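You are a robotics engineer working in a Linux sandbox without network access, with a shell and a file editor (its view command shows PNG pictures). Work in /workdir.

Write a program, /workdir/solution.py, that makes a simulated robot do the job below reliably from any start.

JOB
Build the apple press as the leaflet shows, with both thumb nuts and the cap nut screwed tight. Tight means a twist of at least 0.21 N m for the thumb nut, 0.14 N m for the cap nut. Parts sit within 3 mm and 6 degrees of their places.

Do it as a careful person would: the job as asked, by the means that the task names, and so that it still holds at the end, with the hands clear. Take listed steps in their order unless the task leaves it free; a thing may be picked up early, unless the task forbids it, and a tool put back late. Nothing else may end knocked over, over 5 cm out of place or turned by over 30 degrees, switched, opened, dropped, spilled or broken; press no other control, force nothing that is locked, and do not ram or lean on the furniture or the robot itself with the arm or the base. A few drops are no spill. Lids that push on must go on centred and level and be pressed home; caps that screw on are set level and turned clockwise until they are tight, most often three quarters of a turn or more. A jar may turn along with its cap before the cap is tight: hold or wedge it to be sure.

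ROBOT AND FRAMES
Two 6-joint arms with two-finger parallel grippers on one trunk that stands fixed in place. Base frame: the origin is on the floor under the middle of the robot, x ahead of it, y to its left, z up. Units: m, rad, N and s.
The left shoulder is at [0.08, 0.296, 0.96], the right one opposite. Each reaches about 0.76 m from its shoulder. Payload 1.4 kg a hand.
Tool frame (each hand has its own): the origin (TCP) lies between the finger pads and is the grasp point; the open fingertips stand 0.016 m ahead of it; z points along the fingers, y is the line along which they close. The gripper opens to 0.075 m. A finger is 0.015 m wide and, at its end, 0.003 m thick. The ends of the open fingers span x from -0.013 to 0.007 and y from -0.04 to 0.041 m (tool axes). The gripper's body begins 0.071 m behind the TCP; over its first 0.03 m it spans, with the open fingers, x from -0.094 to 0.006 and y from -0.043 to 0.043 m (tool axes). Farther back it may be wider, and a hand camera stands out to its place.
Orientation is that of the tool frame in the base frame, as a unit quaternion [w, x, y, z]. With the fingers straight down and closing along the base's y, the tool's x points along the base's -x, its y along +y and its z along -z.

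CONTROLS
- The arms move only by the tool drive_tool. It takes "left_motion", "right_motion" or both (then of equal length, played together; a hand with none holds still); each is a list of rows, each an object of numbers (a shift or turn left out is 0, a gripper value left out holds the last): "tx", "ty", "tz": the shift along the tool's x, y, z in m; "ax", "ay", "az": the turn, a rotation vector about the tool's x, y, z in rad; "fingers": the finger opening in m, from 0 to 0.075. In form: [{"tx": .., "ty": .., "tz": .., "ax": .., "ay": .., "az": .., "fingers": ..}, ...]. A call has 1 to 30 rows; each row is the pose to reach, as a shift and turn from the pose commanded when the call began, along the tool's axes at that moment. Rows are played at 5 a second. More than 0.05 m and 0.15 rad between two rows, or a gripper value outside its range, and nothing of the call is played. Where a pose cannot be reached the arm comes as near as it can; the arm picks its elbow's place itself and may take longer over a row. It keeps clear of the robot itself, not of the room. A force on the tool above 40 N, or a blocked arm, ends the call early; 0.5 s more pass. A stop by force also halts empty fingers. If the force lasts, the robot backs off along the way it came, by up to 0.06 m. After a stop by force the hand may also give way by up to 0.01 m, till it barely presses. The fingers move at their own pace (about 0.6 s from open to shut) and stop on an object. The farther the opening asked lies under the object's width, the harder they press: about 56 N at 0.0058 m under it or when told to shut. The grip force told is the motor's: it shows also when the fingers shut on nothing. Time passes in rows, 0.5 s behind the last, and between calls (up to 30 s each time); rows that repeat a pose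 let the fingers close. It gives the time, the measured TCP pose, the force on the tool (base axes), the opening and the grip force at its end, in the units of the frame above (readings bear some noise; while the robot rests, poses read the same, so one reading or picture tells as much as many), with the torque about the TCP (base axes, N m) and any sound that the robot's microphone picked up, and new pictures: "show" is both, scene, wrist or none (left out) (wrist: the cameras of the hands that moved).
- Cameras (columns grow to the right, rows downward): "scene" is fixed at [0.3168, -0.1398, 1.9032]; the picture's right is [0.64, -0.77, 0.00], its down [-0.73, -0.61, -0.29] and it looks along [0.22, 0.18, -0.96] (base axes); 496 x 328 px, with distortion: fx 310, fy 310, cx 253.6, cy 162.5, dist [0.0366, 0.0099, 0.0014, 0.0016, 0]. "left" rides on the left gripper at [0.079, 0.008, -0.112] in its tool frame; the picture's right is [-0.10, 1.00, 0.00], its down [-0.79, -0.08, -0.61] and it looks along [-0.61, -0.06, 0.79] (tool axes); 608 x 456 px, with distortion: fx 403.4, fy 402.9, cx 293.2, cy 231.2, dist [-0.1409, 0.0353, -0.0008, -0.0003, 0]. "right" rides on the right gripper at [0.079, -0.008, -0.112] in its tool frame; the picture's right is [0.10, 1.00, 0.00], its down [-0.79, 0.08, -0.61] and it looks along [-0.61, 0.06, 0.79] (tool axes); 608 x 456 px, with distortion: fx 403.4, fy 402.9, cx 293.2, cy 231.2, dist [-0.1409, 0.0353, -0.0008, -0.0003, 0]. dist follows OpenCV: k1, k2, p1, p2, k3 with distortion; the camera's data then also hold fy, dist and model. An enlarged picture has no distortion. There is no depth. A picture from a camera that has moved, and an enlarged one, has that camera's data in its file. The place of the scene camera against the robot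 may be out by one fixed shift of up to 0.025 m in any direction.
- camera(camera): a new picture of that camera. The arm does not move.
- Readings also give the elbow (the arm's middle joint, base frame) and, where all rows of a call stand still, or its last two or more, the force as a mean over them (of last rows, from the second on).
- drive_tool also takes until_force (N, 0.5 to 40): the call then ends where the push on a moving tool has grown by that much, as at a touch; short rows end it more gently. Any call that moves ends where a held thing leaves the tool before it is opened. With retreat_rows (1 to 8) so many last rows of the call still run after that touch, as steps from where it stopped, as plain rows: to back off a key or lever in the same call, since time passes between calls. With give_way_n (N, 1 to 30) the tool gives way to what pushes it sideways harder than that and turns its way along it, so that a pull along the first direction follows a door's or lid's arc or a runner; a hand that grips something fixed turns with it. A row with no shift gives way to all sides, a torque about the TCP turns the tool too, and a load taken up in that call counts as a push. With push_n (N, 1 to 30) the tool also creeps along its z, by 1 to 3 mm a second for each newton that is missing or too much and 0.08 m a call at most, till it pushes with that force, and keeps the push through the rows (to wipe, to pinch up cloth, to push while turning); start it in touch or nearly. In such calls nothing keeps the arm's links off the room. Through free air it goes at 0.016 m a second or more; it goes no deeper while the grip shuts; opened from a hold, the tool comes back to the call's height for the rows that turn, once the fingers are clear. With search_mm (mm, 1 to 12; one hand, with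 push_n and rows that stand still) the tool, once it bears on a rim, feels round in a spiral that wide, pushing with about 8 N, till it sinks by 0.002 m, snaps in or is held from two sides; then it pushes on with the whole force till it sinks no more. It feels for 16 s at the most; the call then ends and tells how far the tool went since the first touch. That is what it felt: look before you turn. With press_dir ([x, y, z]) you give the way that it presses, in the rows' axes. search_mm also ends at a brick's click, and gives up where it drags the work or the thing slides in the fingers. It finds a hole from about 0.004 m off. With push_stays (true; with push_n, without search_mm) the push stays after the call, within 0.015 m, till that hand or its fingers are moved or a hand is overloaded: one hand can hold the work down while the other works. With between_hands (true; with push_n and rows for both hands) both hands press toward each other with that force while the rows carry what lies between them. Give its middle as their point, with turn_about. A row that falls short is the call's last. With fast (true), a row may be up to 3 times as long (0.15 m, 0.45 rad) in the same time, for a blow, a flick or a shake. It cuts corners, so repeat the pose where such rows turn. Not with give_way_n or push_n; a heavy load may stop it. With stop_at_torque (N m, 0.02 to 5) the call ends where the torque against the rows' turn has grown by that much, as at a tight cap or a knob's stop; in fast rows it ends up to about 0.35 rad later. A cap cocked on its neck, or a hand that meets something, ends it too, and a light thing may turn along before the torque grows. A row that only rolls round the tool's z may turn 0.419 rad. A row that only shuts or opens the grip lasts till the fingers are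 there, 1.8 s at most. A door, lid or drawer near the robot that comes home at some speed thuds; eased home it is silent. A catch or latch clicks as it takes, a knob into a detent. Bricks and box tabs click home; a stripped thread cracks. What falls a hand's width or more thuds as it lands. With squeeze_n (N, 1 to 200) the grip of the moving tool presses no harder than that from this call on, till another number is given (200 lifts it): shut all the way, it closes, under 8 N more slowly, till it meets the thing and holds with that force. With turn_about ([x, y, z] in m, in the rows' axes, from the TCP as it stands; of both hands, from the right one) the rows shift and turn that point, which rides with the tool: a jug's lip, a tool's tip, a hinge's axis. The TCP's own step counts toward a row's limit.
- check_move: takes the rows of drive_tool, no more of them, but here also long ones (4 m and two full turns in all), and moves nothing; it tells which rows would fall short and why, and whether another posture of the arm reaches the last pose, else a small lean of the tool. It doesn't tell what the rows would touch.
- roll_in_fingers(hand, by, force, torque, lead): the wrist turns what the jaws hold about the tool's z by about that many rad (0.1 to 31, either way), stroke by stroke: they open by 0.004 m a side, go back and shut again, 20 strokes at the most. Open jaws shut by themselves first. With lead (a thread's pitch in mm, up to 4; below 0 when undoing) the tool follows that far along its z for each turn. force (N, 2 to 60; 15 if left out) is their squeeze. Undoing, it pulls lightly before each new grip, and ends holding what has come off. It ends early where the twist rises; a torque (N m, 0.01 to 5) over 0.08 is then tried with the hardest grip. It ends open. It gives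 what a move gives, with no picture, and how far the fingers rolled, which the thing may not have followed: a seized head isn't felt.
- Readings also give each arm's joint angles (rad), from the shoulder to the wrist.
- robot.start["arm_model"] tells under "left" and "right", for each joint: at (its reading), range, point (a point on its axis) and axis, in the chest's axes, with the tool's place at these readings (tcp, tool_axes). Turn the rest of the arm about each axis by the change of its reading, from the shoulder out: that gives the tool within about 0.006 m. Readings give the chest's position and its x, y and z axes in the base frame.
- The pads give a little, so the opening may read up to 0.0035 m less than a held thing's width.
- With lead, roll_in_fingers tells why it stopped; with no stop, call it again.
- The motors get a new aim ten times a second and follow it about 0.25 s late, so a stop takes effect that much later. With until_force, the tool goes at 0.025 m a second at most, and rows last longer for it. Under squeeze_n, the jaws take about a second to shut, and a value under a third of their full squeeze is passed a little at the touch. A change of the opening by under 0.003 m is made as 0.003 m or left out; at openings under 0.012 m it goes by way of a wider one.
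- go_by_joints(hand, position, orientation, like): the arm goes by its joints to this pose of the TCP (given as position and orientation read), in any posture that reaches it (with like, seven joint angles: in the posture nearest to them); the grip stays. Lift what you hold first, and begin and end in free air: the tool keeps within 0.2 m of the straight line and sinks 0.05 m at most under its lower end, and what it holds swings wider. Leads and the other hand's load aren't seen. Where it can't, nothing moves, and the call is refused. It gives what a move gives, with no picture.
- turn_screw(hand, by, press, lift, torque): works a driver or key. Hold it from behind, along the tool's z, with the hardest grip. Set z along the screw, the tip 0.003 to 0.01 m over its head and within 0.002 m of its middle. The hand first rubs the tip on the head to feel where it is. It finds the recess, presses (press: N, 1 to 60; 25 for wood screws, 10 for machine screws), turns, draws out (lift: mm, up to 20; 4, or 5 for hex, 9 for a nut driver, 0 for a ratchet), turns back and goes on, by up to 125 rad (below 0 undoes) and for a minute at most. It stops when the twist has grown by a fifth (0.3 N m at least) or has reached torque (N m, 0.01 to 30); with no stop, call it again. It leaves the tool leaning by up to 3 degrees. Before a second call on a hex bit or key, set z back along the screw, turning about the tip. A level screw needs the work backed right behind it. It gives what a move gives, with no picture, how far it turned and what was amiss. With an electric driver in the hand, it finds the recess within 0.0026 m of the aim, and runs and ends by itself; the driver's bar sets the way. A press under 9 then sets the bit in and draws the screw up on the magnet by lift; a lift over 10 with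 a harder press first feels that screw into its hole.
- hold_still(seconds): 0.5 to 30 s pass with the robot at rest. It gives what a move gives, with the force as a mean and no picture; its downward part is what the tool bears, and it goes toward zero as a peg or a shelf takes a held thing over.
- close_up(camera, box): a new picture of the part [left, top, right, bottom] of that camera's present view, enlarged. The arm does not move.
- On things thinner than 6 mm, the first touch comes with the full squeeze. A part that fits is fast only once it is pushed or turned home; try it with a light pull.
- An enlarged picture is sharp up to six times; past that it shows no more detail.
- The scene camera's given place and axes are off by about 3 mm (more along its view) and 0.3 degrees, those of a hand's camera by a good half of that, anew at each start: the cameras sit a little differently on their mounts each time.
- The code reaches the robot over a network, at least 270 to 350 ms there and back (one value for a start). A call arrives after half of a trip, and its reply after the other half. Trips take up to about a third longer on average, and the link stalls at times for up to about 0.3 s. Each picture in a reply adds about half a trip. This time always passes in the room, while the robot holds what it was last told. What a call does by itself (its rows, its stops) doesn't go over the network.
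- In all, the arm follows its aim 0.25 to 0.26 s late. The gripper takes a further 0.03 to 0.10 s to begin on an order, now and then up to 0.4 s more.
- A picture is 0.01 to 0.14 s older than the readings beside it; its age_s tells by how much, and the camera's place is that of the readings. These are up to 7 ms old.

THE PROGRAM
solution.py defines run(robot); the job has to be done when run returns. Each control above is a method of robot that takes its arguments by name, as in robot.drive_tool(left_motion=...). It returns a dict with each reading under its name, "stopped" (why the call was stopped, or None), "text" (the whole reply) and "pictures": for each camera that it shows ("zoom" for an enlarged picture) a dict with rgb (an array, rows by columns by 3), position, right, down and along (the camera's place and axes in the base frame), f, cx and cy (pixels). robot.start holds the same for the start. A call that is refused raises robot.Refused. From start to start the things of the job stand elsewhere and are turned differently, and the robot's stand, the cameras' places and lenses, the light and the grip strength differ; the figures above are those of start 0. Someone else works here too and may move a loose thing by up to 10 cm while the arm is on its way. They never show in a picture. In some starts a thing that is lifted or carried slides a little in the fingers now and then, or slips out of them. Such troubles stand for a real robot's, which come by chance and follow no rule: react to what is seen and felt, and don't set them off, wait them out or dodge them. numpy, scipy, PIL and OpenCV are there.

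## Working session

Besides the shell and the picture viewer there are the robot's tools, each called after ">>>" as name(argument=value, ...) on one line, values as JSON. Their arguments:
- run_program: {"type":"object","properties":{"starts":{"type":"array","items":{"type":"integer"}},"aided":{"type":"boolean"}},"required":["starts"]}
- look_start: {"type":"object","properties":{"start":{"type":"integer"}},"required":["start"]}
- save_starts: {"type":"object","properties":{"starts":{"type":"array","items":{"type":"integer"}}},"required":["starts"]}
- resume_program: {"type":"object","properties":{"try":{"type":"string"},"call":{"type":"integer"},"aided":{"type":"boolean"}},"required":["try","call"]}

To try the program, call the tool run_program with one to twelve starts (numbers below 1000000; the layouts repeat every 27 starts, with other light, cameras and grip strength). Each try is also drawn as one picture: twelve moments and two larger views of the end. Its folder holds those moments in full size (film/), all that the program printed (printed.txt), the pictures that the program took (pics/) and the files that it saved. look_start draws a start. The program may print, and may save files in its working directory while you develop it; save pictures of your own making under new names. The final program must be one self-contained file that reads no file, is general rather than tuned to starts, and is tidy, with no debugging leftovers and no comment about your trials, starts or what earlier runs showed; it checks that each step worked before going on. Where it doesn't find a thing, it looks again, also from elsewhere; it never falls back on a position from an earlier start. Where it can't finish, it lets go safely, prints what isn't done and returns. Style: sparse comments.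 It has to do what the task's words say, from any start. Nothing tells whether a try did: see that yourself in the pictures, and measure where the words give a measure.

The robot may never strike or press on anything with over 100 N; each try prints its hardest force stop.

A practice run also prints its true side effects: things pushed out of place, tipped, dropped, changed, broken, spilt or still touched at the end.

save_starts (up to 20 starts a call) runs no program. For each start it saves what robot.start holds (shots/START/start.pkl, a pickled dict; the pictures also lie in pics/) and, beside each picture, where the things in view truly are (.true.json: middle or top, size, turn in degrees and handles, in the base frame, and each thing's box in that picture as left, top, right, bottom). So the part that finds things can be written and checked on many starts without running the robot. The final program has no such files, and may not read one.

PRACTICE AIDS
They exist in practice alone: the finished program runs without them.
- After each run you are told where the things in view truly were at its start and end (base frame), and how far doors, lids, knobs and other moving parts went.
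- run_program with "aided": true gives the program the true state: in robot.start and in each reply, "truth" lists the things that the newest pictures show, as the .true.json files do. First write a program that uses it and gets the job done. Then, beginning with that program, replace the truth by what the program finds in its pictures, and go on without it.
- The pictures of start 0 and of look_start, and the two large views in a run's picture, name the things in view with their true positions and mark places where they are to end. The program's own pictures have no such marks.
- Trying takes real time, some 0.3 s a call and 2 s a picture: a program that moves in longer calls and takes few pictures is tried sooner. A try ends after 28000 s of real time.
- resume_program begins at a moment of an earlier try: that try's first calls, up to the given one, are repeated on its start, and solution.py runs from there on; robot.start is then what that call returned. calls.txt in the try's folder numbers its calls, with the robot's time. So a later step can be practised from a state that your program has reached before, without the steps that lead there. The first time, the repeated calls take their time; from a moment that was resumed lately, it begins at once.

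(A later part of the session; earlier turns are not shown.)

```bash
cd /workdir && sed -n 2281,2790p solution.py
```

```text
class Screwing:
    """Puts a nut on its stud and turns it home, stroke by stroke, with a leaning hand."""

    def __init__(self, handler, task, grip):
        self.handler, self.task, self.grip = handler, task, grip
        self.arm, self.nut, self.seat = task.arm, task.bodies[0], task.seats[0]
        self.first, self.last = task.stroke(grip)
        self.span, self.wide = self.first - self.last, grip.width + 0.028
        self.poses = [task.tool(grip, heading) for heading in np.linspace(self.first, self.last, 4)]

    def circling(self, start, angles):
        stud = self.task.stud
        return np.array([self.arm.solve(flat(*stud, -angle) @ flat(*-stud) @ start)[0] for angle in angles])

    def twist(self, speed, **options):
        """Turns the hand, as it stands, clockwise round the stud; tells why it stopped."""
        arm = self.arm
        path = arm.timed(self.circling(arm.T, np.linspace(0, self.span, 14)), speed)
        reply = arm.push(path, -2 * UP, PAD, hold=1, fast=True, **options)
        return reply['stopped'] or ''

    def sweep(self, start, end, heights, speed):
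        headings, heights = np.linspace(start, end, 11), np.interp(np.arange(11), [0, 2, 8, 10], heights)
        poses = [self.task.tool(self.grip, heading, height) for heading, height in zip(headings, heights)]
        return self.arm.timed([self.arm.solve(T)[0] for T in poses], speed)

    def way_back(self, start, height):
        return self.sweep(start, self.first, height + np.array([0, 8, 8, 0]) * MM, 2.2)

    def regrip(self):
        """Opens the fingers and takes them back to where a stroke begins."""
        arm = self.arm
        arm.grip(self.wide)
        arm.anchor()
        arm.follow(self.way_back(self.first + yaw_of(arm.T @ inv(self.poses[0])), 0), hold=1, fast=True)
        if not self.ready(0):
            self.back_out()

    def ready(self, height):
        miss = (self.arm.T - self.task.tool(self.grip, self.first, height))[:3, 3]
        return norm(miss) < 0.012 and self.arm.width > self.wide - 0.008

    def back_out(self):
        """Draws the fingers back the way they point, so that they hook under nothing."""
        arm = self.arm
        arm.grip(max(arm.width + 0.008, 12.5 * MM))
        arm.anchor()
        arm.glide(arm.T @ pose(p=(0, 0, -0.04)))
        raise Setback(f'the fingers have lost the {self.nut.name}')

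    def suppose(self, height, doubt):
        """Takes the nut to be on its stud at about this height."""
        yaw = -yaw_of(self.task.frame() @ self.seat)
        self.nut.put(self.task.parent, self.seat @ flat(z=height, yaw=yaw), spread(0.3, doubt, 0.3, 0.01))

    def gauge(self, height, doubt):
        """Measures how far the nut stands over its seat."""
        handler, world, placing = self.handler, self.handler.world, (self.task, self.nut, self.seat)
        self.arm.relax()
        handler.jolted(self.task)
        self.suppose(height, doubt)
        views = handler.views(*placing)
        if any([world.observe(view, self.nut).good for view in views]):
            for view, mark in product(views, self.task.marks):
                world.observe(view, mark)
        elif not handler.watch(*placing):
            raise Lost(self.nut)
        return handler.error(*placing)[2]

    def catch(self, seat):
        """Sets the nut on, gives it one stroke, and tries with a light pull whether the thread has it."""
        handler, task, arm = self.handler, self.task, self.arm
        handler.take(arm, self.nut, self.grip)
        handler.approach(task, self.nut, seat, *self.poses)
        for k, aim in enumerate(AIMS):
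            if k in SECOND_LOOKS:
                handler.take_stock(task, self.nut, seat, self.poses, elsewhere=True)
            placing = task, self.nut, seat @ aim
            handler.line_up(*placing, task.entry)
            handler.swing(*placing, task.entry - 0.006, 1)
            self.twist(1.6)
            if handler.swing(*placing, task.entry + 0.009) < task.entry + 0.003:
                return handler.let_go(task, self.nut, self.grip, flat(z=task.entry - MM) @ self.seat)
            arm.glide(handler.aim(*placing, task.entry + 0.02), 1)
        raise Setback(f'the {self.nut.name} does not catch its thread')

    def spin(self, height):
        """One quick stroke and back, from open fingers to open fingers."""
        arm = self.arm
        forth, back = self.sweep(self.first, self.last, [height] * 4, 2.4), self.way_back(self.last, height)
        forth = [arm.command] + arm.commands(arm.angles, forth, arm.leads(forth, -1 * UP, PAD))
        back = forth[-1:] + arm.commands(arm.solve(self.task.tool(self.grip, self.last, height))[0], back)
        if (arm.send(forth, 0, fast=True)['stopped'] or arm.send(back + back[-1:], self.wide, fast=True)['stopped']
                or not self.ready(height)):
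            self.back_out()

    def proves_tight(self):
        """Turns on in small steps and reads the twist at rest, to which the wrist's friction adds up to 0.2 N m."""
        arm, start, firm = self.arm, self.arm.T, 0
        for angle in np.arange(0, self.span, 7 * DEG):
            reply = arm.push(self.circling(start, angle + np.linspace(0, 7 * DEG, 4)[1:]), -2 * UP, PAD, hold=3)
            excess = reply[arm.side + '_wrist_torque'][2] - self.task.torque
            firm += excess > 0.15
            if excess > 0.27 or firm > 3:
                return True
            if reply['stopped'] or (angle > 25 * DEG and not firm):
                break
        return False

    def tighten(self):
        """Turns till the twist stops the hand, and then measures it."""
        snug = False
        for _ in range(int(12 * np.pi / self.span)):
            if not self.handler.close(self.arm, self.grip):
                self.back_out()
            if snug and self.proves_tight():
                return
            snug = not snug and 'torque' in self.twist(2, stop_at_torque=self.task.torque + 0.14)
            if self.arm.width < self.grip.width / 2:
                self.back_out()
            self.regrip()
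        raise Setback(f'the {self.nut.name} does not get tight')

    def drive(self):
        arm, task, grip = self.arm, self.task, self.grip
        height = self.handler.error(task, self.nut, self.seat)[2]
        self.suppose(height, 1.5)
        arm.make_room(self.poses)
        self.handler.reach(arm, self.nut, Grip(grip.point / MM, self.first, grip.pitch, grip.width / MM, 9))
        height = self.handler.error(task, self.nut, self.seat)[2]
        for _ in range(3):
            height = self.gauge(height, 1.2)
            if height < 1.5 * task.thread:
                break
            for height in np.arange(height, 0.7 * task.thread, -task.thread * self.span / (2 * np.pi)):
                self.spin(height)
            arm.forget(0.9)
        self.tighten()
        arm.grip(self.wide)
        arm.rise(0.025)
        if self.gauge(0.5 * MM, 1.5) > IN_PLACE:
            raise Setback(f'the {self.nut.name} is stuck above its seat')
        self.nut.seat = self.seat


# ---------------------------------------------------------------- the job

ADRIFT = spread(3, 3, 5, 5)
TABLE_SPOTS = list(product((0.42, 0.66), (-0.42, -0.21, 0, 0.21, 0.42)))
WALLS = {RING: (57.15, 19, 20.8), HOOP: (62.75, 25.2, 2.8)}


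class Job:
    def __init__(self, robot):
        self.robot, self.world = robot, World()
        self.world.floor = TABLE + 0.14
        self.left, self.right = (Arm(self.world, robot, side) for side in ('left', 'right'))
        self.eyes = Eyes(self.world, robot)
        self.finder, self.handler = Finder(self.world, self.eyes), Handler(self.world, self.eyes)
        self.stand, self.surely_table, self.missing = None, None, []

    def every(self, kind):
        return [body for body in self.world.bodies if body.kind is kind]

    def one(self, kind):
        return self.every(kind)[0]

    def find_stand(self):
        scene = self.eyes.scene
        for _ in range(3):
            self.stand = self.finder.discover(self.eyes.shoot(scene), STAND)
            if self.stand:
                return
        raise Setback('the stand is not in sight')

    def calibrate(self, arm):
        target = self.stand.T[:3, 3] + 0.08 * UP
        for distance, steep, swing, roll in ((0.4, 45, 0, 0), (0.33, 55, 25, -25), (0.33, 35, -20, 30)):
            go_and_see(arm, target, distance, steep, arm.sign * swing, arm.sign * roll)
            self.eyes.look(arm.camera, [self.stand, arm.hand])

    def survey(self, arm, wanted, spots):
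        for swing, (x, y) in product((0, 25, -25), spots):
            missing = [kind for kind in dict.fromkeys(wanted) if len(self.every(kind)) < wanted.count(kind)]
            if not missing:
                return
            try:
                go_and_see(arm, np.array([x, y, TABLE]), 0.42, 20 + 70 * (x - 0.42), swing)
            except Setback:
                continue
            view = self.eyes.shoot(arm.camera)
            for body in [self.stand] + self.every(RING):
                self.world.observe(view, body)
            for kind in missing:
                while len(self.every(kind)) < wanted.count(kind) and self.finder.discover(view, kind):
                    pass
        if any(len(self.every(kind)) < wanted.count(kind) for kind in wanted):
            raise Setback('a part is not in sight')

    def look_around(self):
        if not self.stand:
            self.find_stand()
        if self.right.T[1, 3] > -0.2:
            self.right.park()
        self.calibrate(self.left)
        self.survey(self.left, [FULL_RACK, BEAM], [(0.45, 0.26), (0.68, 0.26), (0.56, 0.36), (0.38, 0.2), (0.74, 0.12)])
        self.left.park()
        self.calibrate(self.right)
        self.survey(self.right, [RING, WHEEL, HOOP, PLATE, NUT, NUT, CAP],
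                    [(0.66, -0.32), (0.53, -0.27), (0.41, -0.25), (0.68, -0.46), (0.45, -0.42), (0.45, -0.08),
                     (0.66, -0.18), (0.58, -0.42), (0.35, -0.3)])
        rack, beam = self.one(FULL_RACK), self.one(BEAM)
        rack.kind, rack.shape = RACK, RACK.shape
        for x, y in SLOTS:
            self.finder.add(STAVE, rack, flat(x, y, STAVE.foot), spread(0.9, 0.2, 0.4, 1))
        self.finder.add(REST, None, grounded(beam.T, TABLE), spread(2, 0.3, 0.05, 1))
        self.world.floor = TABLE
        spread_out = np.vstack([corners(body) for body in self.world.bodies if body is not beam])
        self.surely_table = spread_out[:, :2].min(0), spread_out[:, :2].max(0)

    def draw_stand_near(self):
        for _ in range(2):
            plan = plan_haul(self.world, self.stand)
            if plan:
                self.handler.haul(self.stand, 23, *plan)
                self.eyes.look(plan[0].camera, [self.stand])

    def view_of(self, point, steep, swing):
        arm = self.left if point[1] > 0.1 else self.right
        arm.other.park()
        go_and_see(arm, point + 0.05 * flat(yaw=arm.bearing(point) + swing * DEG)[:3, 0], 0.42, steep, swing)
        view = self.eyes.shoot(arm.camera)
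        for mark in [self.stand] + self.every(RACK):
            self.world.observe(view, mark)
        return view

    def relocate(self, body):
        """Seeks a part where it was, where it has been or was going, and then all over the table."""
        places = [(body.parent, body.rel)] + body.haunts
        near = [apply(parent.T @ T, body.shape.centre) if parent else np.r_[T[:2, 3], TABLE + 0.02]
                for parent, T in places]
        far = sorted(level(np.array(TABLE_SPOTS), TABLE + 0.02), key=lambda point: norm(point - near[0]))
        for swing, points in ((0, near), (30, near), (0, far[:4]), (-30, near), (0, far[4:])):
            for point in points:
                with suppress(Setback):
                    if self.seek(body, point, swing, [place for place in places if place[0]]):
                        return
        raise Impasse(f'the {body.name} is lost')

    def seek(self, body, point, swing, seats, reach=0.15):
        """Looks for a part in its seats, then standing near a point, then lying there in any attitude."""
        finder = self.finder
        view = self.view_of(point, 40 if point[2] > TABLE + 0.025 else 20 + 70 * (point[0] - 0.42), swing)
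        if any(finder.recognise(view.camera, body, *seat) for seat in seats):
            return True
        if not body.upset and finder.rediscover(view, body, np.repeat(point[:2], 2) + [-reach, reach] * 2):
            return True
        if not body.mass or not finder.rummage(view, body, point[:2], reach):
            return False
        view = self.view_of(apply(body.T, body.shape.centre), 40, swing + (-45 if swing > 0 else 45))
        match = self.eyes.look(view.camera, [body], corners(body), 30)[0]
        body.nominal = body.rel
        return match.good and match.surprise < 7

    def recover(self):
        for arm in self.world.arms:
            self.handler.empty(arm)
        for arm in self.world.arms:
            arm.park()
        while self.missing:
            body = self.missing[-1]
            self.relocate(body)
            body.tried, body.upset = [], bool(body.mass)
            self.world.bodies.append(self.missing.pop())

    def abandon(self):
        """Gets the hands empty and clear after the job has failed."""
        for arm in self.world.arms:
            with suppress(Setback, self.robot.Refused):
                self.handler.empty(arm)
            spots = self.free_spots(arm.held, [arm]) if arm.held else []
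            while spots and arm.held:
                with suppress(Setback, self.robot.Refused):
                    self.handler.lay_down(arm, spots.pop(0))
            with suppress(Setback, self.robot.Refused):
                arm.park()

    def attempt(self, step):
        """Does a step, clearing up after each setback; gives the last one if it cannot be done."""
        trouble = None
        for _ in range(8):
            try:
                if trouble:
                    self.recover()
                return step()
            except Impasse as impasse:
                return impasse
            except Exception as setback:
                trouble = setback
                if isinstance(trouble, Lost) and trouble.body not in self.missing:
                    self.world.bodies.remove(trouble.body)
                    self.missing.append(trouble.body)
        return trouble

    def staffed(self, task):
        """Gives the task to the arm that does it better; a part that neither can fit is first put where one can."""
        arm, body, grips = task.arm, task.bodies[0], task.grips
        askew = tilt_of(body.T) > ASKEW
        if askew and body.kind.foot:
            task.grips = grips + all_round(grips, body)
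        if not task.feasible(8):
            cost, task.arm = task.cost, arm.other
            if not task.feasible(min(cost - 1, 10)):
                task.arm, task.cost = arm, cost
        if not body.parent and (task.cost > 12 or len(body.tried) > 1):
            if askew or body.kind is STAVE:
                self.set_up(task, grips)
            elif body.kind is not BEAM:
                self.hand_over(task, body)
        return task

    def fit(self, task):
        self.handler.fit(self.staffed(task))

    def screw(self, task):
        if not task.bodies[0].parent:
            _, grip, seat = self.staffed(task).plan()
            Screwing(self.handler, task, grip).catch(seat)
        grip = task.turning_grip()
        Screwing(self.handler, task, grip).drive()

    def fit_ring(self):
        self.fit(Task(self.right, self.every(RING), wall_grips(*WALLS[RING]), self.stand, eight(39.8), [21.4], 13,
                      marks=[self.stand], leeway=(1.8, 2, 3)))

    def fit_stave(self):
        ring, staves = self.one(RING), self.every(STAVE)
        filled = [stave.seat for stave in staves if stave.seat is not None]
        pockets = [P @ flat(57.15 * MM) for P in eight(0)]
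        pockets = [P for P in pockets if all(norm((P - seat)[:2, 3]) > 0.02 for seat in filled)]
        pockets.sort(key=lambda P: -norm(((ring.T @ P)[:3, 3] - self.left.linkage.foot)[:2]))
        staves = [stave for stave in staves if stave.seat is None]
        strays = [stave for stave in staves if stave.parent is not self.one(RACK)]
        for bodies in filter(None, (strays[:1], [stave for stave in staves if stave not in strays])):
            choice = pockets if tilt_of(bodies[0].T) > ASKEW else pockets[:1]
            seats = [P @ flat(yaw=yaw) for P in choice for yaw in (0, np.pi)]
            task = self.staffed(StaveTask(self.left, bodies, stave_grips(), ring, seats, [19.8], force=6,
                                          marks=[self.stand, ring]))
            if task.cost < np.inf or bodies[0].parent is ring:
                return self.handler.fit(task)
        raise Lost(strays[0]) if strays else Setback('no stave can be gripped')

    def fit_hoop(self):
        ring = self.one(RING)
        self.fit(Task(self.right, self.every(HOOP), wall_grips(*WALLS[HOOP]), ring, eight(94.5), [15.5], 1, force=1.5,
                      marks=[self.stand, ring] + self.every(STAVE), leeway=(1, 1.5, 2), centred=True,
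                      play=spread(1.3, 0.5, 0.4, 1)))

    def fit_plate(self):
        seats = [flat(z=61.2 * MM, yaw=k * np.pi / 12) for k in range(24)]
        self.fit(Task(self.right, self.every(PLATE), round_grips(63.5, 27, 9), self.stand, seats, [102], 1, force=1,
                      marks=[self.stand, self.one(HOOP)], leeway=(0.95, 2, 8), centred=True,
                      play=spread(1.3, 0.4, 0.2, 1)))

    def fit_beam(self):
        self.fit(Task(self.left, self.every(BEAM), round_grips(34, 15.8, 9), self.stand, eight(185)[::4], [27], force=8,
                      marks=[self.stand, self.one(HOOP)], leeway=(1, 1.5, 0.5), hover=19))

    def fit_nut(self, arm):
        studs = [flat(side * 98.5 * MM, 0, 203 * MM) for side in (-1, 1)]
        stud = max(studs, key=lambda T: arm.sign * (self.stand.T @ T)[1, 3])
        nuts = [nut for nut in self.every(NUT) if nut.seat is None]
        nut = max(nuts, key=lambda nut: bool(nut.parent) + norm(nut.T[:3, 3] - arm.other.linkage.foot))
        self.screw(ScrewTask(arm, [nut], round_grips(13, 29.5, 9), self.stand, [stud], [9], thread=1.5, torque=0.21,
                             marks=[self.stand, self.one(BEAM)]))

    def wheel_task(self, seats):
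        beam = self.one(BEAM)
        return Task(self.right, self.every(WHEEL), round_grips(12.5, 32, 5, 4, np.pi / 4), beam, seats, [21.2, 11],
                    force=4, marks=[self.stand, beam], leeway=(0.7, 2, 2.5), play=spread(0.5, 0.7, 0.7, 4))

    def fit_wheel(self):
        self.fit(self.wheel_task(eight(50)[::2]))

    def fit_cap(self):
        """The wheel has play on its square, and is set straight again if the work on the cap has turned it."""
        beam, wheel = self.one(BEAM), self.one(WHEEL)
        for _ in range(3):
            self.screw(ScrewTask(self.right, self.every(CAP), round_grips(13.5, 26.5, 9), beam, [flat(z=64 * MM)],
                                 [7.2], thread=1.25, torque=0.14, marks=[self.stand, beam, wheel]))
            task = self.wheel_task([wheel.seat])
            misfit = self.handler.misfit(task, wheel, wheel.seat)
            if misfit < 1:
                return
            self.handler.straighten(self.staffed(task))

    def hand_over(self, task, body):
        """Sets a part down where the task's arm can take it, or drags it nearer if neither can lift it."""
        home = body.rel
        for arm, limit in product((task.arm.other, task.arm), (9, 14)):
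            carry = Task(arm, [body], task.grips, None, [home], [16], force=1, play=spread(2.5, 0.3, 0.05, 0.01))
            for x, y in self.free_spots(body, [arm, task.arm]) if carry.feasible() else ():
                body.rel = flat(x, y, TABLE, yaw_of(home))
                carry.seats, fine = [body.rel @ flat(yaw=k * np.pi / 12) for k in range(24)], task.feasible(9)
                body.rel = home
                if fine and carry.feasible(limit):
                    self.handler.carry(carry)
                    self.handler.confirm(arm, body)
                    return
        if task.feasible():
            return
        arm = min(self.world.arms, key=lambda arm: norm(home[:3, 3] - arm.linkage.foot))
        plan = plan_drag(arm, body, far_grips(*WALLS[body.kind]) if body.kind in WALLS else task.grips)
        if not plan:
            raise Setback(f'the {body.name} is out of reach')
        self.handler.haul(body, 1.5, *plan)
        raise Lost(body)  # A dragged part may have slid anywhere.

    def rightings(self, task, grips):
        """The tasks that would stand a fallen part up from where it lies: in its place, in the rack or on the table."""
        body, rack = task.bodies[0], self.one(RACK)
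        holds = all_round(grips, body)
        taken = [stave.rel[:2, 3] for stave in self.every(STAVE) if stave.parent is rack]
        slots = [flat(*slot, STAVE.foot, yaw) for slot in SLOTS for yaw in (0, np.pi)
                 if all(norm(slot - other) > 0.02 for other in taken)]
        for arm in self.world.arms:
            if body.kind.foot:
                direct = copy(task)
                direct.arm, direct.grips = arm, holds
                yield direct
            else:
                spots = self.free_spots(body, [arm], 0.09)[::4]
                yield TipTask(arm, [body], holds, None, spots, [16], force=1, play=ADRIFT)
            if body.kind is STAVE:
                yield Task(arm, [body], holds, rack, slots, [STAVE.sunk / MM], force=2, marks=[rack], play=LOOSE)

    def shifting(self, task, grips):
        """A task that lays a fallen part where it can be stood up from."""
        body = task.bodies[0]
        home, level_R = body.rel, body.shape.toppled(body.rel[:3, :3])
        holds = all_round(shaft_grips() if body.kind is STAVE else grips, body)
        for heading, arm in product(np.array([90, -90, 60, -60, 120, -120]) * DEG, self.world.arms):
            R = turn((heading - np.arctan2(level_R[1, 2], level_R[0, 2])) * UP) @ level_R
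            for spot in self.free_spots(body, [arm], R=R)[::4]:
                seat = body.shape.lying(R, spot)
                carry = Task(arm, [body], holds, None, [seat], [16], force=1, play=ADRIFT)
                if carry.feasible():
                    body.rel = seat
                    fine = any(way.feasible(12) for way in self.rightings(task, grips))
                    body.rel = home
                    if fine:
                        return carry
        return None

    def set_up(self, task, grips):
        body = task.bodies[0]
        way = easiest(self.rightings(task, grips)) or self.shifting(task, grips)
        if way:
            self.handler.carry(way)
            body.upset = True
            raise Lost(body)  # It may have toppled as it was let go.

    def free_spots(self, body, arms, ample=0.04, R=None):
        """Clear places on the table for a part in the attitude R, or else at any yaw; the handiest first."""
        outline, radius = np.zeros((1, 2)), norm((corners(body) - apply(body.T, body.shape.centre))[:, :2]).max()
        if R is not None:
            outline, radius = apply(body.shape.lying(R), body.shape.skin(12 * MM))[:, :2], 0
        others = [(other.shape, inv(other.T)) for other in self.world.bodies if other is not body]
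        low, high = self.surely_table - np.array([outline.min(0) - radius, outline.max(0) + radius])
        spots = []
        for spot in product(np.arange(low[0], 0.6, 0.02), np.arange(low[1], high[1], 0.02)):
            P = np.vstack([level(outline + spot, TABLE + z) for z in (0.01, 0.04, 0.08)])
            room = min(shape.distance(apply(T, P), np.full(len(P), radius), ample) for shape, T in others)
            if room > 0.012:
                spots.append((max(norm(spot - arm.linkage.foot[:2]) for arm in arms) - 4 * room, spot))
        return [spot for _, spot in sorted(spots)[:12]]

    def steps(self):
        return [('finding the parts', self.look_around),
                ('drawing the stand near', self.draw_stand_near),
                ('ring', self.fit_ring),
                *((f'stave {k}', self.fit_stave) for k in range(1, 9)),
                ('hoop', self.fit_hoop),
                ('plate', self.fit_plate),
                ('beam', self.fit_beam),
                ('first thumb nut', lambda: self.fit_nut(self.right)),
                ('second thumb nut', lambda: self.fit_nut(self.left)),
                ('wheel', self.fit_wheel),
                ('cap nut', self.fit_cap),
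                ('taking the hands away', self.recover)]


def eight(z):
    return [flat(z=z * MM, yaw=k * np.pi / 4) for k in range(8)]


def run(robot):
    job = Job(robot)
    steps = job.steps()
    for k, (name, step) in enumerate(steps):
        trouble = job.attempt(step)
        if trouble:
            job.abandon()
            print(f'Stopped because {trouble}. Not done:', ', '.join(name for name, _ in steps[k:]))
            return
    print('The apple press is built.')
```

>>> run_program(starts=[124,125,126,127,128,129,130,131,132,133,134,135], aided=false)

```text
start 124: the program ran to its end; ended at 1696 s after 756 calls; force stops 0; side effects: none; picture: runs/044_start124/film.png
truly, at the start (base frame, m): press stand middle [0.563, -0.041, 0.846], turned -81.0 degrees; socket ring middle [0.655, -0.299, 0.75], turned -82.0 degrees; oak stave middle [0.471, 0.349, 0.805], turned -98.0 degrees; oak stave middle [0.541, 0.34, 0.805], turned -98.0 degrees; oak stave middle [0.465, 0.299, 0.805], turned -98.0 degrees; oak stave middle [0.534, 0.29, 0.805], turned -98.0 degrees; oak stave middle [0.527, 0.241, 0.805], turned -98.0 degrees; oak stave middle [0.458, 0.25, 0.805], turned -98.0 degrees; oak stave middle [0.451, 0.2, 0.805], turned -98.0 degrees; oak stave middle [0.521, 0.191, 0.805], turned -98.0 degrees; basket hoop middle [0.742, -0.474, 0.753], turned -97.0 degrees; pressing plate middle [0.438, -0.25, 0.774], turned -84.0 degrees; press beam middle [0.646, 0.254, 0.808], turned -93.0 degrees; hand wheel middle [0.438, -0.393, 0.747], turned -74.0 degrees; thumb nut middle [0.536, -0.238, 0.748], turned -93.0 degrees; thumb nut middle [0.528, -0.285, 0.748], turned -98.0 degrees
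truly, at the end (base frame, m): press stand middle [0.5, -0.014, 0.846], turned -97.0 degrees; socket ring middle [0.511, -0.015, 0.79], turned -52.0 degrees; oak stave middle [0.466, -0.051, 0.835], turned -142.0 degrees; oak stave middle [0.546, -0.06, 0.835], turned 128.0 degrees; oak stave middle [0.518, 0.042, 0.835], turned -97.0 degrees; oak stave middle [0.568, -0.022, 0.835], turned 174.0 degrees; oak stave middle [0.477, 0.028, 0.835], turned -52.0 degrees; oak stave middle [0.455, -0.008, 0.835], turned 173.0 degrees; oak stave middle [0.505, -0.072, 0.835], turned -97.0 degrees; basket hoop middle [0.511, -0.015, 0.887], turned -51.0 degrees; pressing plate middle [0.511, -0.016, 0.835], turned -28.0 degrees; press beam middle [0.511, -0.016, 0.943], turned -97.0 degrees; hand wheel middle [0.511, -0.015, 0.982], turned -7.0 degrees; thumb nut middle [0.524, 0.082, 0.951], turned 67.0 degrees; thumb nut middle [0.5, -0.113, 0.951], turned 83.0 degrees; cap nut middle [0.511, -0.016, 1.001], turned 142.0 degrees
The apple press is built.

start 125: the program ran to its end; ended at 1660 s after 751 calls; force stops 0; side effects: none; picture: runs/044_start125/film.png
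truly, at the start (base frame, m): press stand middle [0.59, -0.039, 0.846], turned -97.0 degrees; socket ring middle [0.7, -0.277, 0.75], turned -114.0 degrees; oak stave middle [0.447, 0.341, 0.805], turned -96.0 degrees; oak stave middle [0.516, 0.333, 0.805], turned -96.0 degrees; oak stave middle [0.441, 0.291, 0.805], turned -96.0 degrees; oak stave middle [0.511, 0.284, 0.805], turned -96.0 degrees; oak stave middle [0.506, 0.234, 0.805], turned -96.0 degrees; oak stave middle [0.436, 0.241, 0.805], turned -96.0 degrees; oak stave middle [0.431, 0.191, 0.805], turned -96.0 degrees; oak stave middle [0.501, 0.184, 0.805], turned -96.0 degrees; basket hoop middle [0.711, -0.49, 0.753], turned -129.0 degrees; pressing plate middle [0.411, -0.226, 0.774], turned -86.0 degrees; press beam middle [0.715, 0.213, 0.808], turned -60.0 degrees; hand wheel middle [0.457, -0.421, 0.747], turned -90.0 degrees; thumb nut middle [0.547, -0.211, 0.748], turned -89.0 degrees; thumb nut middle [0.557, -0.276, 0.748], turned -106.0 degrees
truly, at the end (base frame, m): press stand middle [0.483, -0.014, 0.846], turned -98.0 degrees; socket ring middle [0.494, -0.016, 0.79], turned -98.0 degrees; oak stave middle [0.448, -0.05, 0.835], turned -143.0 degrees; oak stave middle [0.528, -0.061, 0.835], turned 127.0 degrees; oak stave middle [0.437, -0.008, 0.835], turned 172.0 degrees; oak stave middle [0.486, -0.072, 0.835], turned -97.0 degrees; oak stave middle [0.54, 0.019, 0.835], turned -143.0 degrees; oak stave middle [0.459, 0.03, 0.835], turned -53.0 degrees; oak stave middle [0.502, 0.041, 0.835], turned -98.0 degrees; oak stave middle [0.551, -0.023, 0.835], turned -7.0 degrees; basket hoop middle [0.494, -0.015, 0.887], turned -97.0 degrees; pressing plate middle [0.492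, -0.018, 0.835], turned -33.0 degrees; press beam middle [0.494, -0.015, 0.943], turned -98.0 degrees; hand wheel middle [0.493, -0.016, 0.982], turned -7.0 degrees; thumb nut middle [0.508, 0.081, 0.951], turned 119.0 degrees; thumb nut middle [0.481, -0.113, 0.951], turned 70.0 degrees
The apple press is built.

start 126: the program ran to its end; ended at 1600 s after 689 calls; force stops 0; side effects: none; picture: runs/044_start126/film.png
truly, at the start (base frame, m): press stand middle [0.622, -0.055, 0.846], turned -80.0 degrees; socket ring middle [0.71, -0.28, 0.75], turned -102.0 degrees; oak stave middle [0.438, 0.326, 0.805], turned -72.0 degrees; oak stave middle [0.505, 0.348, 0.805], turned -72.0 degrees; oak stave middle [0.453, 0.279, 0.805], turned -72.0 degrees; oak stave middle [0.52, 0.3, 0.805], turned -72.0 degrees; oak stave middle [0.535, 0.253, 0.805], turned -72.0 degrees; oak stave middle [0.469, 0.231, 0.805], turned -72.0 degrees; oak stave middle [0.484, 0.184, 0.805], turned -72.0 degrees; oak stave middle [0.551, 0.205, 0.805], turned -72.0 degrees; basket hoop middle [0.689, -0.468, 0.753], turned -71.0 degrees; pressing plate middle [0.428, -0.219, 0.774], turned -98.0 degrees; press beam middle [0.725, 0.201, 0.808], turned -64.0 degrees; hand wheel middle [0.438, -0.392, 0.747], turned -77.0 degrees; thumb nut middle [0.575, -0.249, 0.748], turned -96.0 degrees; thumb nut middle [0.54, -0.338, 0.748], turned -115.0 degrees
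truly, at the end (base frame, m): press stand middle [0.502, -0.024, 0.846], turned -100.0 degrees; socket ring middle [0.513, -0.025, 0.79], turned -100.0 degrees; oak stave middle [0.481, 0.02, 0.835], turned -55.0 degrees; oak stave middle [0.457, -0.015, 0.835], turned 170.0 degrees; oak stave middle [0.503, -0.081, 0.835], turned -99.0 degrees; oak stave middle [0.569, -0.035, 0.835], turned -10.0 degrees; oak stave middle [0.523, 0.031, 0.835], turned -100.0 degrees; oak stave middle [0.466, -0.058, 0.835], turned -145.0 degrees; oak stave middle [0.546, -0.072, 0.835], turned -55.0 degrees; basket hoop middle [0.512, -0.025, 0.887], turned -55.0 degrees; pressing plate middle [0.512, -0.027, 0.835], turned -77.0 degrees; press beam middle [0.513, -0.026, 0.943], turned -100.0 degrees; hand wheel middle [0.513, -0.026, 0.982], turned -14.0 degrees; thumb nut middle [0.531, 0.071, 0.951], turned 67.0 degrees; thumb nut middle [0.497, -0.122, 0.951], turned 61.0 degrees; cap nut middle [0.513, -0.026, 1.001], turned 141.0 degrees
The apple press is built.

start 127: the program ran to its end; ended at 1505 s after 692 calls; force stops 0; side effects: none; picture: runs/044_start127/film.png
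truly, at the start (base frame, m): press stand middle [0.562, -0.049, 0.846], turned -88.0 degrees; socket ring middle [0.714, -0.275, 0.75], turned -67.0 degrees; oak stave middle [0.447, 0.269, 0.805], turned -79.0 degrees; oak stave middle [0.516, 0.282, 0.805], turned -79.0 degrees; oak stave middle [0.457, 0.22, 0.805], turned -79.0 degrees; oak stave middle [0.525, 0.232, 0.805], turned -79.0 degrees; oak stave middle [0.535, 0.183, 0.805], turned -79.0 degrees; oak stave middle [0.466, 0.17, 0.805], turned -79.0 degrees; oak stave middle [0.475, 0.121, 0.805], turned -79.0 degrees; oak stave middle [0.544, 0.134, 0.805], turned -79.0 degrees; basket hoop middle [0.733, -0.487, 0.753], turned -74.0 degrees; pressing plate middle [0.419, -0.234, 0.774], turned -87.0 degrees; press beam middle [0.753, 0.134, 0.808], turned -99.0 degrees; hand wheel middle [0.438, -0.39, 0.747], turned -70.0 degrees; thumb nut middle [0.548, -0.21, 0.748], turned -68.0 degrees; thumb nut middle [0.574, -0.335, 0.748], turned -75.0 degrees
truly, at the end (base frame, m): press stand middle [0.498, -0.032, 0.846], turned -98.0 degrees; socket ring middle [0.509, -0.033, 0.79], turned -53.0 degrees; oak stave middle [0.475, 0.012, 0.835], turned -54.0 degrees; oak stave middle [0.555, 0.001, 0.835], turned -143.0 degrees; oak stave middle [0.453, -0.025, 0.835], turned 172.0 degrees; oak stave middle [0.566, -0.041, 0.835], turned -8.0 degrees; oak stave middle [0.543, -0.078, 0.835], turned -53.0 degrees; oak stave middle [0.517, 0.024, 0.835], turned -98.0 degrees; oak stave middle [0.464, -0.067, 0.835], turned -143.0 degrees; oak stave middle [0.501, -0.089, 0.835], turned -98.0 degrees; basket hoop middle [0.51, -0.032, 0.887], turned -53.0 degrees; pressing plate middle [0.508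, -0.034, 0.835], turned -65.0 degrees; press beam middle [0.51, -0.034, 0.943], turned -98.0 degrees; hand wheel middle [0.51, -0.033, 0.982], turned -8.0 degrees; thumb nut middle [0.524, 0.064, 0.951], turned 83.0 degrees; thumb nut middle [0.496, -0.13, 0.951], turned 115.0 degrees
The apple press is built.

start 128: the program ran to its end; ended at 1645 s after 739 calls; force stops 0; side effects: none; picture: runs/044_start128/film.png
truly, at the start (base frame, m): press stand middle [0.653, -0.043, 0.846], turned -93.0 degrees; socket ring middle [0.68, -0.282, 0.75], turned -67.0 degrees; oak stave middle [0.446, 0.291, 0.805], turned -73.0 degrees; oak stave middle [0.513, 0.311, 0.805], turned -73.0 degrees; oak stave middle [0.461, 0.243, 0.805], turned -73.0 degrees; oak stave middle [0.528, 0.264, 0.805], turned -73.0 degrees; oak stave middle [0.542, 0.216, 0.805], turned -73.0 degrees; oak stave middle [0.475, 0.195, 0.805], turned -73.0 degrees; oak stave middle [0.49, 0.148, 0.805], turned -73.0 degrees; oak stave middle [0.557, 0.168, 0.805], turned -73.0 degrees; basket hoop middle [0.661, -0.478, 0.753], turned -94.0 degrees; pressing plate middle [0.444, -0.165, 0.774], turned -82.0 degrees; press beam middle [0.681, 0.222, 0.808], turned -107.0 degrees; hand wheel middle [0.436, -0.394, 0.747], turned -72.0 degrees; thumb nut middle [0.544, -0.25, 0.748], turned -58.0 degrees; thumb nut middle [0.425, -0.279, 0.748], turned -88.0 degrees
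truly, at the end (base frame, m): press stand middle [0.494, -0.013, 0.846], turned -96.0 degrees; socket ring middle [0.505, -0.014, 0.79], turned -51.0 degrees; oak stave middle [0.469, 0.03, 0.835], turned -51.0 degrees; oak stave middle [0.549, 0.022, 0.835], turned -141.0 degrees; oak stave middle [0.448, -0.008, 0.835], turned 174.0 degrees; oak stave middle [0.498, -0.069, 0.835], turned -96.0 degrees; oak stave middle [0.561, -0.02, 0.835], turned -6.0 degrees; oak stave middle [0.511, 0.042, 0.835], turned -96.0 degrees; oak stave middle [0.46, -0.05, 0.835], turned -141.0 degrees; oak stave middle [0.54, -0.058, 0.835], turned -51.0 degrees; basket hoop middle [0.504, -0.015, 0.887], turned -51.0 degrees; pressing plate middle [0.505, -0.015, 0.835], turned -74.0 degrees; press beam middle [0.505, -0.014, 0.943], turned -96.0 degrees; hand wheel middle [0.504, -0.014, 0.982], turned -5.0 degrees; thumb nut middle [0.495, -0.112, 0.951], turned 115.0 degrees; thumb nut middle [0.516, 0.083, 0.951], turned 63.0 degrees
The apple press is built.

start 129: the program ran to its end; ended at 1745 s after 759 calls; force stops 0; side effects: none; picture: runs/044_start129/film.png
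truly, at the start (base frame, m): press stand middle [0.618, 0.001, 0.846], turned -93.0 degrees; socket ring middle [0.673, -0.214, 0.75], turned -104.0 degrees; oak stave middle [0.339, 0.352, 0.805], turned -91.0 degrees; oak stave middle [0.409, 0.352, 0.805], turned -91.0 degrees; oak stave middle [0.338, 0.302, 0.805], turned -91.0 degrees; oak stave middle [0.408, 0.302, 0.805], turned -91.0 degrees; oak stave middle [0.407, 0.252, 0.805], turned -91.0 degrees; oak stave middle [0.337, 0.252, 0.805], turned -91.0 degrees; oak stave middle [0.337, 0.202, 0.805], turned -91.0 degrees; oak stave middle [0.407, 0.202, 0.805], turned -91.0 degrees; basket hoop middle [0.625, -0.43, 0.753], turned -123.0 degrees; pressing plate middle [0.384, -0.241, 0.774], turned -76.0 degrees; press beam middle [0.61, 0.298, 0.808], turned -118.0 degrees; hand wheel middle [0.39, -0.378, 0.747], turned -83.0 degrees; thumb nut middle [0.496, -0.193, 0.748], turned -119.0 degrees; thumb nut middle [0.507, -0.278, 0.748], turned -123.0 degrees
truly, at the end (base frame, m): press stand middle [0.503, -0.003, 0.846], turned -89.0 degrees; socket ring middle [0.514, -0.002, 0.79], turned -89.0 degrees; oak stave middle [0.512, 0.055, 0.835], turned -89.0 degrees; oak stave middle [0.515, -0.059, 0.835], turned -89.0 degrees; oak stave middle [0.473, 0.038, 0.835], turned -44.0 degrees; oak stave middle [0.571, -0.001, 0.835], turned -179.0 degrees; oak stave middle [0.457, -0.003, 0.835], turned -179.0 degrees; oak stave middle [0.474, -0.043, 0.835], turned -134.0 degrees; oak stave middle [0.554, -0.042, 0.835], turned -44.0 degrees; basket hoop middle [0.513, -0.003, 0.887], turned -44.0 degrees; pressing plate middle [0.514, -0.003, 0.835], turned -61.0 degrees; press beam middle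 [0.514, -0.003, 0.943], turned -89.0 degrees; hand wheel middle [0.513, -0.002, 0.982], turned 1.0 degrees; thumb nut middle [0.513, 0.096, 0.951], turned 67.0 degrees; thumb nut middle [0.516, -0.1, 0.951], turned 55.0 degrees; cap nut middle [0.514, -0.003, 1.001], turned 127.0 degrees
The apple press is built.

start 130: the program ran to its end; ended at 1637 s after 679 calls; force stops 0; side effects: none; picture: runs/044_start130/film.png
truly, at the start (base frame, m): press stand middle [0.616, 0.031, 0.846], turned -90.0 degrees; socket ring middle [0.67, -0.177, 0.75], turned -85.0 degrees; oak stave middle [0.444, 0.381, 0.805], turned -93.0 degrees; oak stave middle [0.514, 0.377, 0.805], turned -93.0 degrees; oak stave middle [0.442, 0.331, 0.805], turned -93.0 degrees; oak stave middle [0.512, 0.327, 0.805], turned -93.0 degrees; oak stave middle [0.509, 0.277, 0.805], turned -93.0 degrees; oak stave middle [0.439, 0.281, 0.805], turned -93.0 degrees; oak stave middle [0.436, 0.231, 0.805], turned -93.0 degrees; oak stave middle [0.506, 0.227, 0.805], turned -93.0 degrees; basket hoop middle [0.656, -0.352, 0.753], turned -80.0 degrees; pressing plate middle [0.439, -0.143, 0.774], turned -102.0 degrees; press beam middle [0.766, 0.31, 0.808], turned -82.0 degrees; hand wheel middle [0.448, -0.29, 0.747], turned -81.0 degrees; thumb nut middle [0.534, -0.169, 0.748], turned -108.0 degrees; thumb nut middle [0.54, -0.22, 0.748], turned -90.0 degrees
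truly, at the end (base frame, m): press stand middle [0.503, 0.016, 0.846], turned -83.0 degrees; socket ring middle [0.514, 0.017, 0.79], turned -83.0 degrees; oak stave middle [0.479, -0.027, 0.835], turned -128.0 degrees; oak stave middle [0.559, -0.017, 0.835], turned 142.0 degrees; oak stave middle [0.458, 0.01, 0.835], turned -173.0 degrees; oak stave middle [0.521, -0.039, 0.835], turned -82.0 degrees; oak stave middle [0.469, 0.052, 0.835], turned -38.0 degrees; oak stave middle [0.507, 0.074, 0.835], turned -83.0 degrees; oak stave middle [0.57, 0.024, 0.835], turned -173.0 degrees; basket hoop middle [0.513, 0.017, 0.887], turned -38.0 degrees; pressing plate middle [0.515, 0.017, 0.835], turned -111.0 degrees; press beam middle [0.515, 0.018, 0.943], turned -83.0 degrees; hand wheel middle [0.514, 0.018, 0.982], turned 7.0 degrees; thumb nut middle [0.503, 0.114, 0.951], turned 67.0 degrees; thumb nut middle [0.527, -0.08, 0.951], turned 63.0 degrees; cap nut middle [0.515, 0.018, 1.001], turned 114.0 degrees
The apple press is built.

start 131: the program ran to its end; ended at 1527 s after 683 calls; force stops 0; side effects: none; picture: runs/044_start131/film.png
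truly, at the start (base frame, m): press stand middle [0.593, -0.05, 0.846], turned -91.0 degrees; socket ring middle [0.696, -0.266, 0.75], turned -82.0 degrees; oak stave middle [0.519, 0.34, 0.805], turned -116.0 degrees; oak stave middle [0.582, 0.309, 0.805], turned -116.0 degrees; oak stave middle [0.497, 0.295, 0.805], turned -116.0 degrees; oak stave middle [0.56, 0.264, 0.805], turned -116.0 degrees; oak stave middle [0.538, 0.219, 0.805], turned -116.0 degrees; oak stave middle [0.475, 0.25, 0.805], turned -116.0 degrees; oak stave middle [0.453, 0.205, 0.805], turned -116.0 degrees; oak stave middle [0.516, 0.174, 0.805], turned -116.0 degrees; basket hoop middle [0.646, -0.497, 0.753], turned -89.0 degrees; pressing plate middle [0.448, -0.238, 0.774], turned -102.0 degrees; press beam middle [0.754, 0.123, 0.808], turned -97.0 degrees; hand wheel middle [0.431, -0.385, 0.747], turned -75.0 degrees; thumb nut middle [0.543, -0.254, 0.748], turned -63.0 degrees; thumb nut middle [0.546, -0.323, 0.748], turned -101.0 degrees
truly, at the end (base frame, m): press stand middle [0.479, -0.017, 0.846], turned -100.0 degrees; socket ring middle [0.49, -0.018, 0.79], turned -55.0 degrees; oak stave middle [0.444, -0.052, 0.835], turned -145.0 degrees; oak stave middle [0.521, -0.063, 0.835], turned 125.0 degrees; oak stave middle [0.546, -0.028, 0.835], turned 170.0 degrees; oak stave middle [0.48, -0.074, 0.835], turned -100.0 degrees; oak stave middle [0.434, -0.009, 0.835], turned 171.0 degrees; oak stave middle [0.456, 0.028, 0.835], turned -54.0 degrees; oak stave middle [0.536, 0.015, 0.835], turned -145.0 degrees; basket hoop middle [0.489, -0.018, 0.887], turned -10.0 degrees; pressing plate middle [0.489, -0.019, 0.835], turned -83.0 degrees; press beam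 middle [0.49, -0.018, 0.943], turned -100.0 degrees; hand wheel middle [0.49, -0.019, 0.982], turned -10.0 degrees; thumb nut middle [0.507, 0.078, 0.951], turned 113.0 degrees; thumb nut middle [0.473, -0.115, 0.951], turned 91.0 degrees; cap nut middle [0.49, -0.018, 1.001], turned 116.0 degrees
The apple press is built.

start 132: the program ran to its end; ended at 1817 s after 806 calls; force stops 0; side effects: none; picture: runs/044_start132/film.png
truly, at the start (base frame, m): press stand middle [0.65, -0.057, 0.846], turned -96.0 degrees; socket ring middle [0.652, -0.288, 0.75], turned -85.0 degrees; oak stave middle [0.459, 0.334, 0.805], turned -85.0 degrees; oak stave middle [0.529, 0.34, 0.805], turned -85.0 degrees; oak stave middle [0.463, 0.284, 0.805], turned -85.0 degrees; oak stave middle [0.533, 0.29, 0.805], turned -85.0 degrees; oak stave middle [0.537, 0.24, 0.805], turned -85.0 degrees; oak stave middle [0.467, 0.234, 0.805], turned -85.0 degrees; oak stave middle [0.471, 0.184, 0.805], turned -85.0 degrees; oak stave middle [0.541, 0.19, 0.805], turned -85.0 degrees; basket hoop middle [0.685, -0.474, 0.753], turned -129.0 degrees; pressing plate middle [0.432, -0.148, 0.774], turned -111.0 degrees; press beam middle [0.657, 0.256, 0.808], turned -82.0 degrees; hand wheel middle [0.454, -0.417, 0.747], turned -87.0 degrees; thumb nut middle [0.504, -0.268, 0.748], turned -107.0 degrees; thumb nut middle [0.409, -0.264, 0.748], turned -57.0 degrees
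truly, at the end (base frame, m): press stand middle [0.496, -0.007, 0.846], turned -102.0 degrees; socket ring middle [0.507, -0.009, 0.79], turned -57.0 degrees; oak stave middle [0.477, 0.037, 0.835], turned -57.0 degrees; oak stave middle [0.555, 0.021, 0.835], turned -147.0 degrees; oak stave middle [0.451, 0.003, 0.835], turned 168.0 degrees; oak stave middle [0.496, -0.065, 0.835], turned -102.0 degrees; oak stave middle [0.563, -0.021, 0.835], turned -12.0 degrees; oak stave middle [0.519, 0.046, 0.835], turned -102.0 degrees; oak stave middle [0.459, -0.04, 0.835], turned -147.0 degrees; oak stave middle [0.538, -0.057, 0.835], turned -57.0 degrees; basket hoop middle [0.507, -0.01, 0.887], turned -102.0 degrees; pressing plate middle [0.506, -0.01, 0.835], turned -108.0 degrees; press beam middle [0.507, -0.009, 0.943], turned -102.0 degrees; hand wheel middle [0.507, -0.009, 0.982], turned -12.0 degrees; thumb nut middle [0.487, -0.105, 0.951], turned 85.0 degrees; thumb nut middle [0.528, 0.086, 0.951], turned 143.0 degrees
The apple press is built.

start 133: the program ran to its end; ended at 1534 s after 669 calls; force stops 0; side effects: none; picture: runs/044_start133/film.png
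truly, at the start (base frame, m): press stand middle [0.578, -0.012, 0.846], turned -95.0 degrees; socket ring middle [0.687, -0.242, 0.75], turned -94.0 degrees; oak stave middle [0.403, 0.368, 0.805], turned -93.0 degrees; oak stave middle [0.472, 0.364, 0.805], turned -93.0 degrees; oak stave middle [0.4, 0.318, 0.805], turned -93.0 degrees; oak stave middle [0.47, 0.315, 0.805], turned -93.0 degrees; oak stave middle [0.468, 0.265, 0.805], turned -93.0 degrees; oak stave middle [0.398, 0.268, 0.805], turned -93.0 degrees; oak stave middle [0.396, 0.218, 0.805], turned -93.0 degrees; oak stave middle [0.466, 0.215, 0.805], turned -93.0 degrees; basket hoop middle [0.685, -0.431, 0.753], turned -125.0 degrees; pressing plate middle [0.417, -0.214, 0.774], turned -77.0 degrees; press beam middle [0.632, 0.246, 0.808], turned -78.0 degrees; hand wheel middle [0.446, -0.361, 0.747], turned -80.0 degrees; thumb nut middle [0.532, -0.193, 0.748], turned -73.0 degrees; thumb nut middle [0.546, -0.289, 0.748], turned -71.0 degrees
truly, at the end (base frame, m): press stand middle [0.479, -0.003, 0.846], turned -94.0 degrees; socket ring middle [0.49, -0.003, 0.79], turned -94.0 degrees; oak stave middle [0.448, -0.041, 0.835], turned -138.0 degrees; oak stave middle [0.528, -0.046, 0.835], turned 132.0 degrees; oak stave middle [0.433, 0.001, 0.835], turned 176.0 degrees; oak stave middle [0.487, -0.059, 0.835], turned -94.0 degrees; oak stave middle [0.533, 0.035, 0.835], turned -138.0 degrees; oak stave middle [0.452, 0.039, 0.835], turned -48.0 degrees; oak stave middle [0.494, 0.054, 0.835], turned -93.0 degrees; oak stave middle [0.547, -0.007, 0.835], turned 176.0 degrees; basket hoop middle [0.49, -0.004, 0.887], turned -93.0 degrees; pressing plate middle [0.489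, -0.005, 0.835], turned -51.0 degrees; press beam middle [0.49, -0.003, 0.943], turned -94.0 degrees; hand wheel middle [0.49, -0.004, 0.982], turned -4.0 degrees; thumb nut middle [0.497, 0.094, 0.951], turned 88.0 degrees; thumb nut middle [0.485, -0.101, 0.951], turned 110.0 degrees
The apple press is built.

start 134: the program ran to its end; ended at 1718 s after 782 calls; force stops 0; side effects: none; picture: runs/044_start134/film.png
truly, at the start (base frame, m): press stand middle [0.592, -0.039, 0.846], turned -83.0 degrees; socket ring middle [0.663, -0.278, 0.75], turned -63.0 degrees; oak stave middle [0.508, 0.324, 0.805], turned -115.0 degrees; oak stave middle [0.571, 0.294, 0.805], turned -115.0 degrees; oak stave middle [0.487, 0.278, 0.805], turned -115.0 degrees; oak stave middle [0.551, 0.249, 0.805], turned -115.0 degrees; oak stave middle [0.53, 0.203, 0.805], turned -115.0 degrees; oak stave middle [0.466, 0.233, 0.805], turned -115.0 degrees; oak stave middle [0.445, 0.187, 0.805], turned -115.0 degrees; oak stave middle [0.509, 0.158, 0.805], turned -115.0 degrees; basket hoop middle [0.721, -0.454, 0.753], turned -92.0 degrees; pressing plate middle [0.432, -0.277, 0.774], turned -111.0 degrees; press beam middle [0.748, 0.234, 0.808], turned -120.0 degrees; hand wheel middle [0.445, -0.438, 0.747], turned -86.0 degrees; thumb nut middle [0.533, -0.211, 0.748], turned -72.0 degrees; thumb nut middle [0.527, -0.284, 0.748], turned -94.0 degrees
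truly, at the end (base frame, m): press stand middle [0.501, -0.016, 0.846], turned -99.0 degrees; socket ring middle [0.512, -0.018, 0.79], turned -54.0 degrees; oak stave middle [0.466, -0.051, 0.835], turned -144.0 degrees; oak stave middle [0.546, -0.063, 0.835], turned 127.0 degrees; oak stave middle [0.569, -0.026, 0.835], turned 172.0 degrees; oak stave middle [0.504, -0.074, 0.835], turned -98.0 degrees; oak stave middle [0.456, -0.009, 0.835], turned 171.0 degrees; oak stave middle [0.478, 0.028, 0.835], turned -53.0 degrees; oak stave middle [0.559, 0.016, 0.835], turned -143.0 degrees; basket hoop middle [0.513, -0.018, 0.887], turned -98.0 degrees; pressing plate middle [0.511, -0.019, 0.835], turned -90.0 degrees; press beam middle [0.512, -0.018, 0.943], turned -99.0 degrees; hand wheel middle [0.512, -0.018, 0.982], turned -8.0 degrees; thumb nut middle [0.528, 0.079, 0.951], turned 97.0 degrees; thumb nut middle [0.498, -0.115, 0.952], turned -121.0 degrees; cap nut middle [0.512, -0.018, 1.001], turned 147.0 degrees
The apple press is built.

start 135: the program ran to its end; ended at 1552 s after 682 calls; force stops 0; side effects: none; picture: runs/044_start135/film.png
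truly, at the start (base frame, m): press stand middle [0.566, 0.017, 0.846], turned -90.0 degrees; socket ring middle [0.656, -0.206, 0.75], turned -86.0 degrees; oak stave middle [0.45, 0.342, 0.805], turned -102.0 degrees; oak stave middle [0.518, 0.328, 0.805], turned -102.0 degrees; oak stave middle [0.44, 0.293, 0.805], turned -102.0 degrees; oak stave middle [0.508, 0.279, 0.805], turned -102.0 degrees; oak stave middle [0.498, 0.23, 0.805], turned -102.0 degrees; oak stave middle [0.43, 0.244, 0.805], turned -102.0 degrees; oak stave middle [0.42, 0.195, 0.805], turned -102.0 degrees; oak stave middle [0.488, 0.181, 0.805], turned -102.0 degrees; basket hoop middle [0.729, -0.4, 0.753], turned -85.0 degrees; pressing plate middle [0.449, -0.183, 0.774], turned -94.0 degrees; press beam middle [0.665, 0.283, 0.808], turned -116.0 degrees; hand wheel middle [0.438, -0.387, 0.747], turned -75.0 degrees; thumb nut middle [0.431, -0.091, 0.748], turned -86.0 degrees; thumb nut middle [0.533, -0.271, 0.748], turned -58.0 degrees
truly, at the end (base frame, m): press stand middle [0.502, 0.026, 0.846], turned -92.0 degrees; socket ring middle [0.513, 0.026, 0.79], turned -92.0 degrees; oak stave middle [0.471, -0.013, 0.835], turned -137.0 degrees; oak stave middle [0.552, -0.015, 0.835], turned 134.0 degrees; oak stave middle [0.57, 0.024, 0.835], turned 179.0 degrees; oak stave middle [0.554, 0.065, 0.835], turned -136.0 degrees; oak stave middle [0.475, 0.066, 0.835], turned -46.0 degrees; oak stave middle [0.457, 0.028, 0.835], turned 178.0 degrees; oak stave middle [0.511, -0.031, 0.835], turned -91.0 degrees; basket hoop middle [0.512, 0.026, 0.887], turned -46.0 degrees; pressing plate middle [0.513, 0.025, 0.835], turned -95.0 degrees; press beam middle [0.514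, 0.026, 0.943], turned -92.0 degrees; hand wheel middle [0.514, 0.026, 0.982], turned 0.0 degrees; thumb nut middle [0.517, 0.123, 0.951], turned 102.0 degrees; thumb nut middle [0.511, -0.073, 0.951], turned 111.0 degrees; cap nut middle [0.514, 0.026, 1.001], turned 146.0 degrees
The apple press is built.
```

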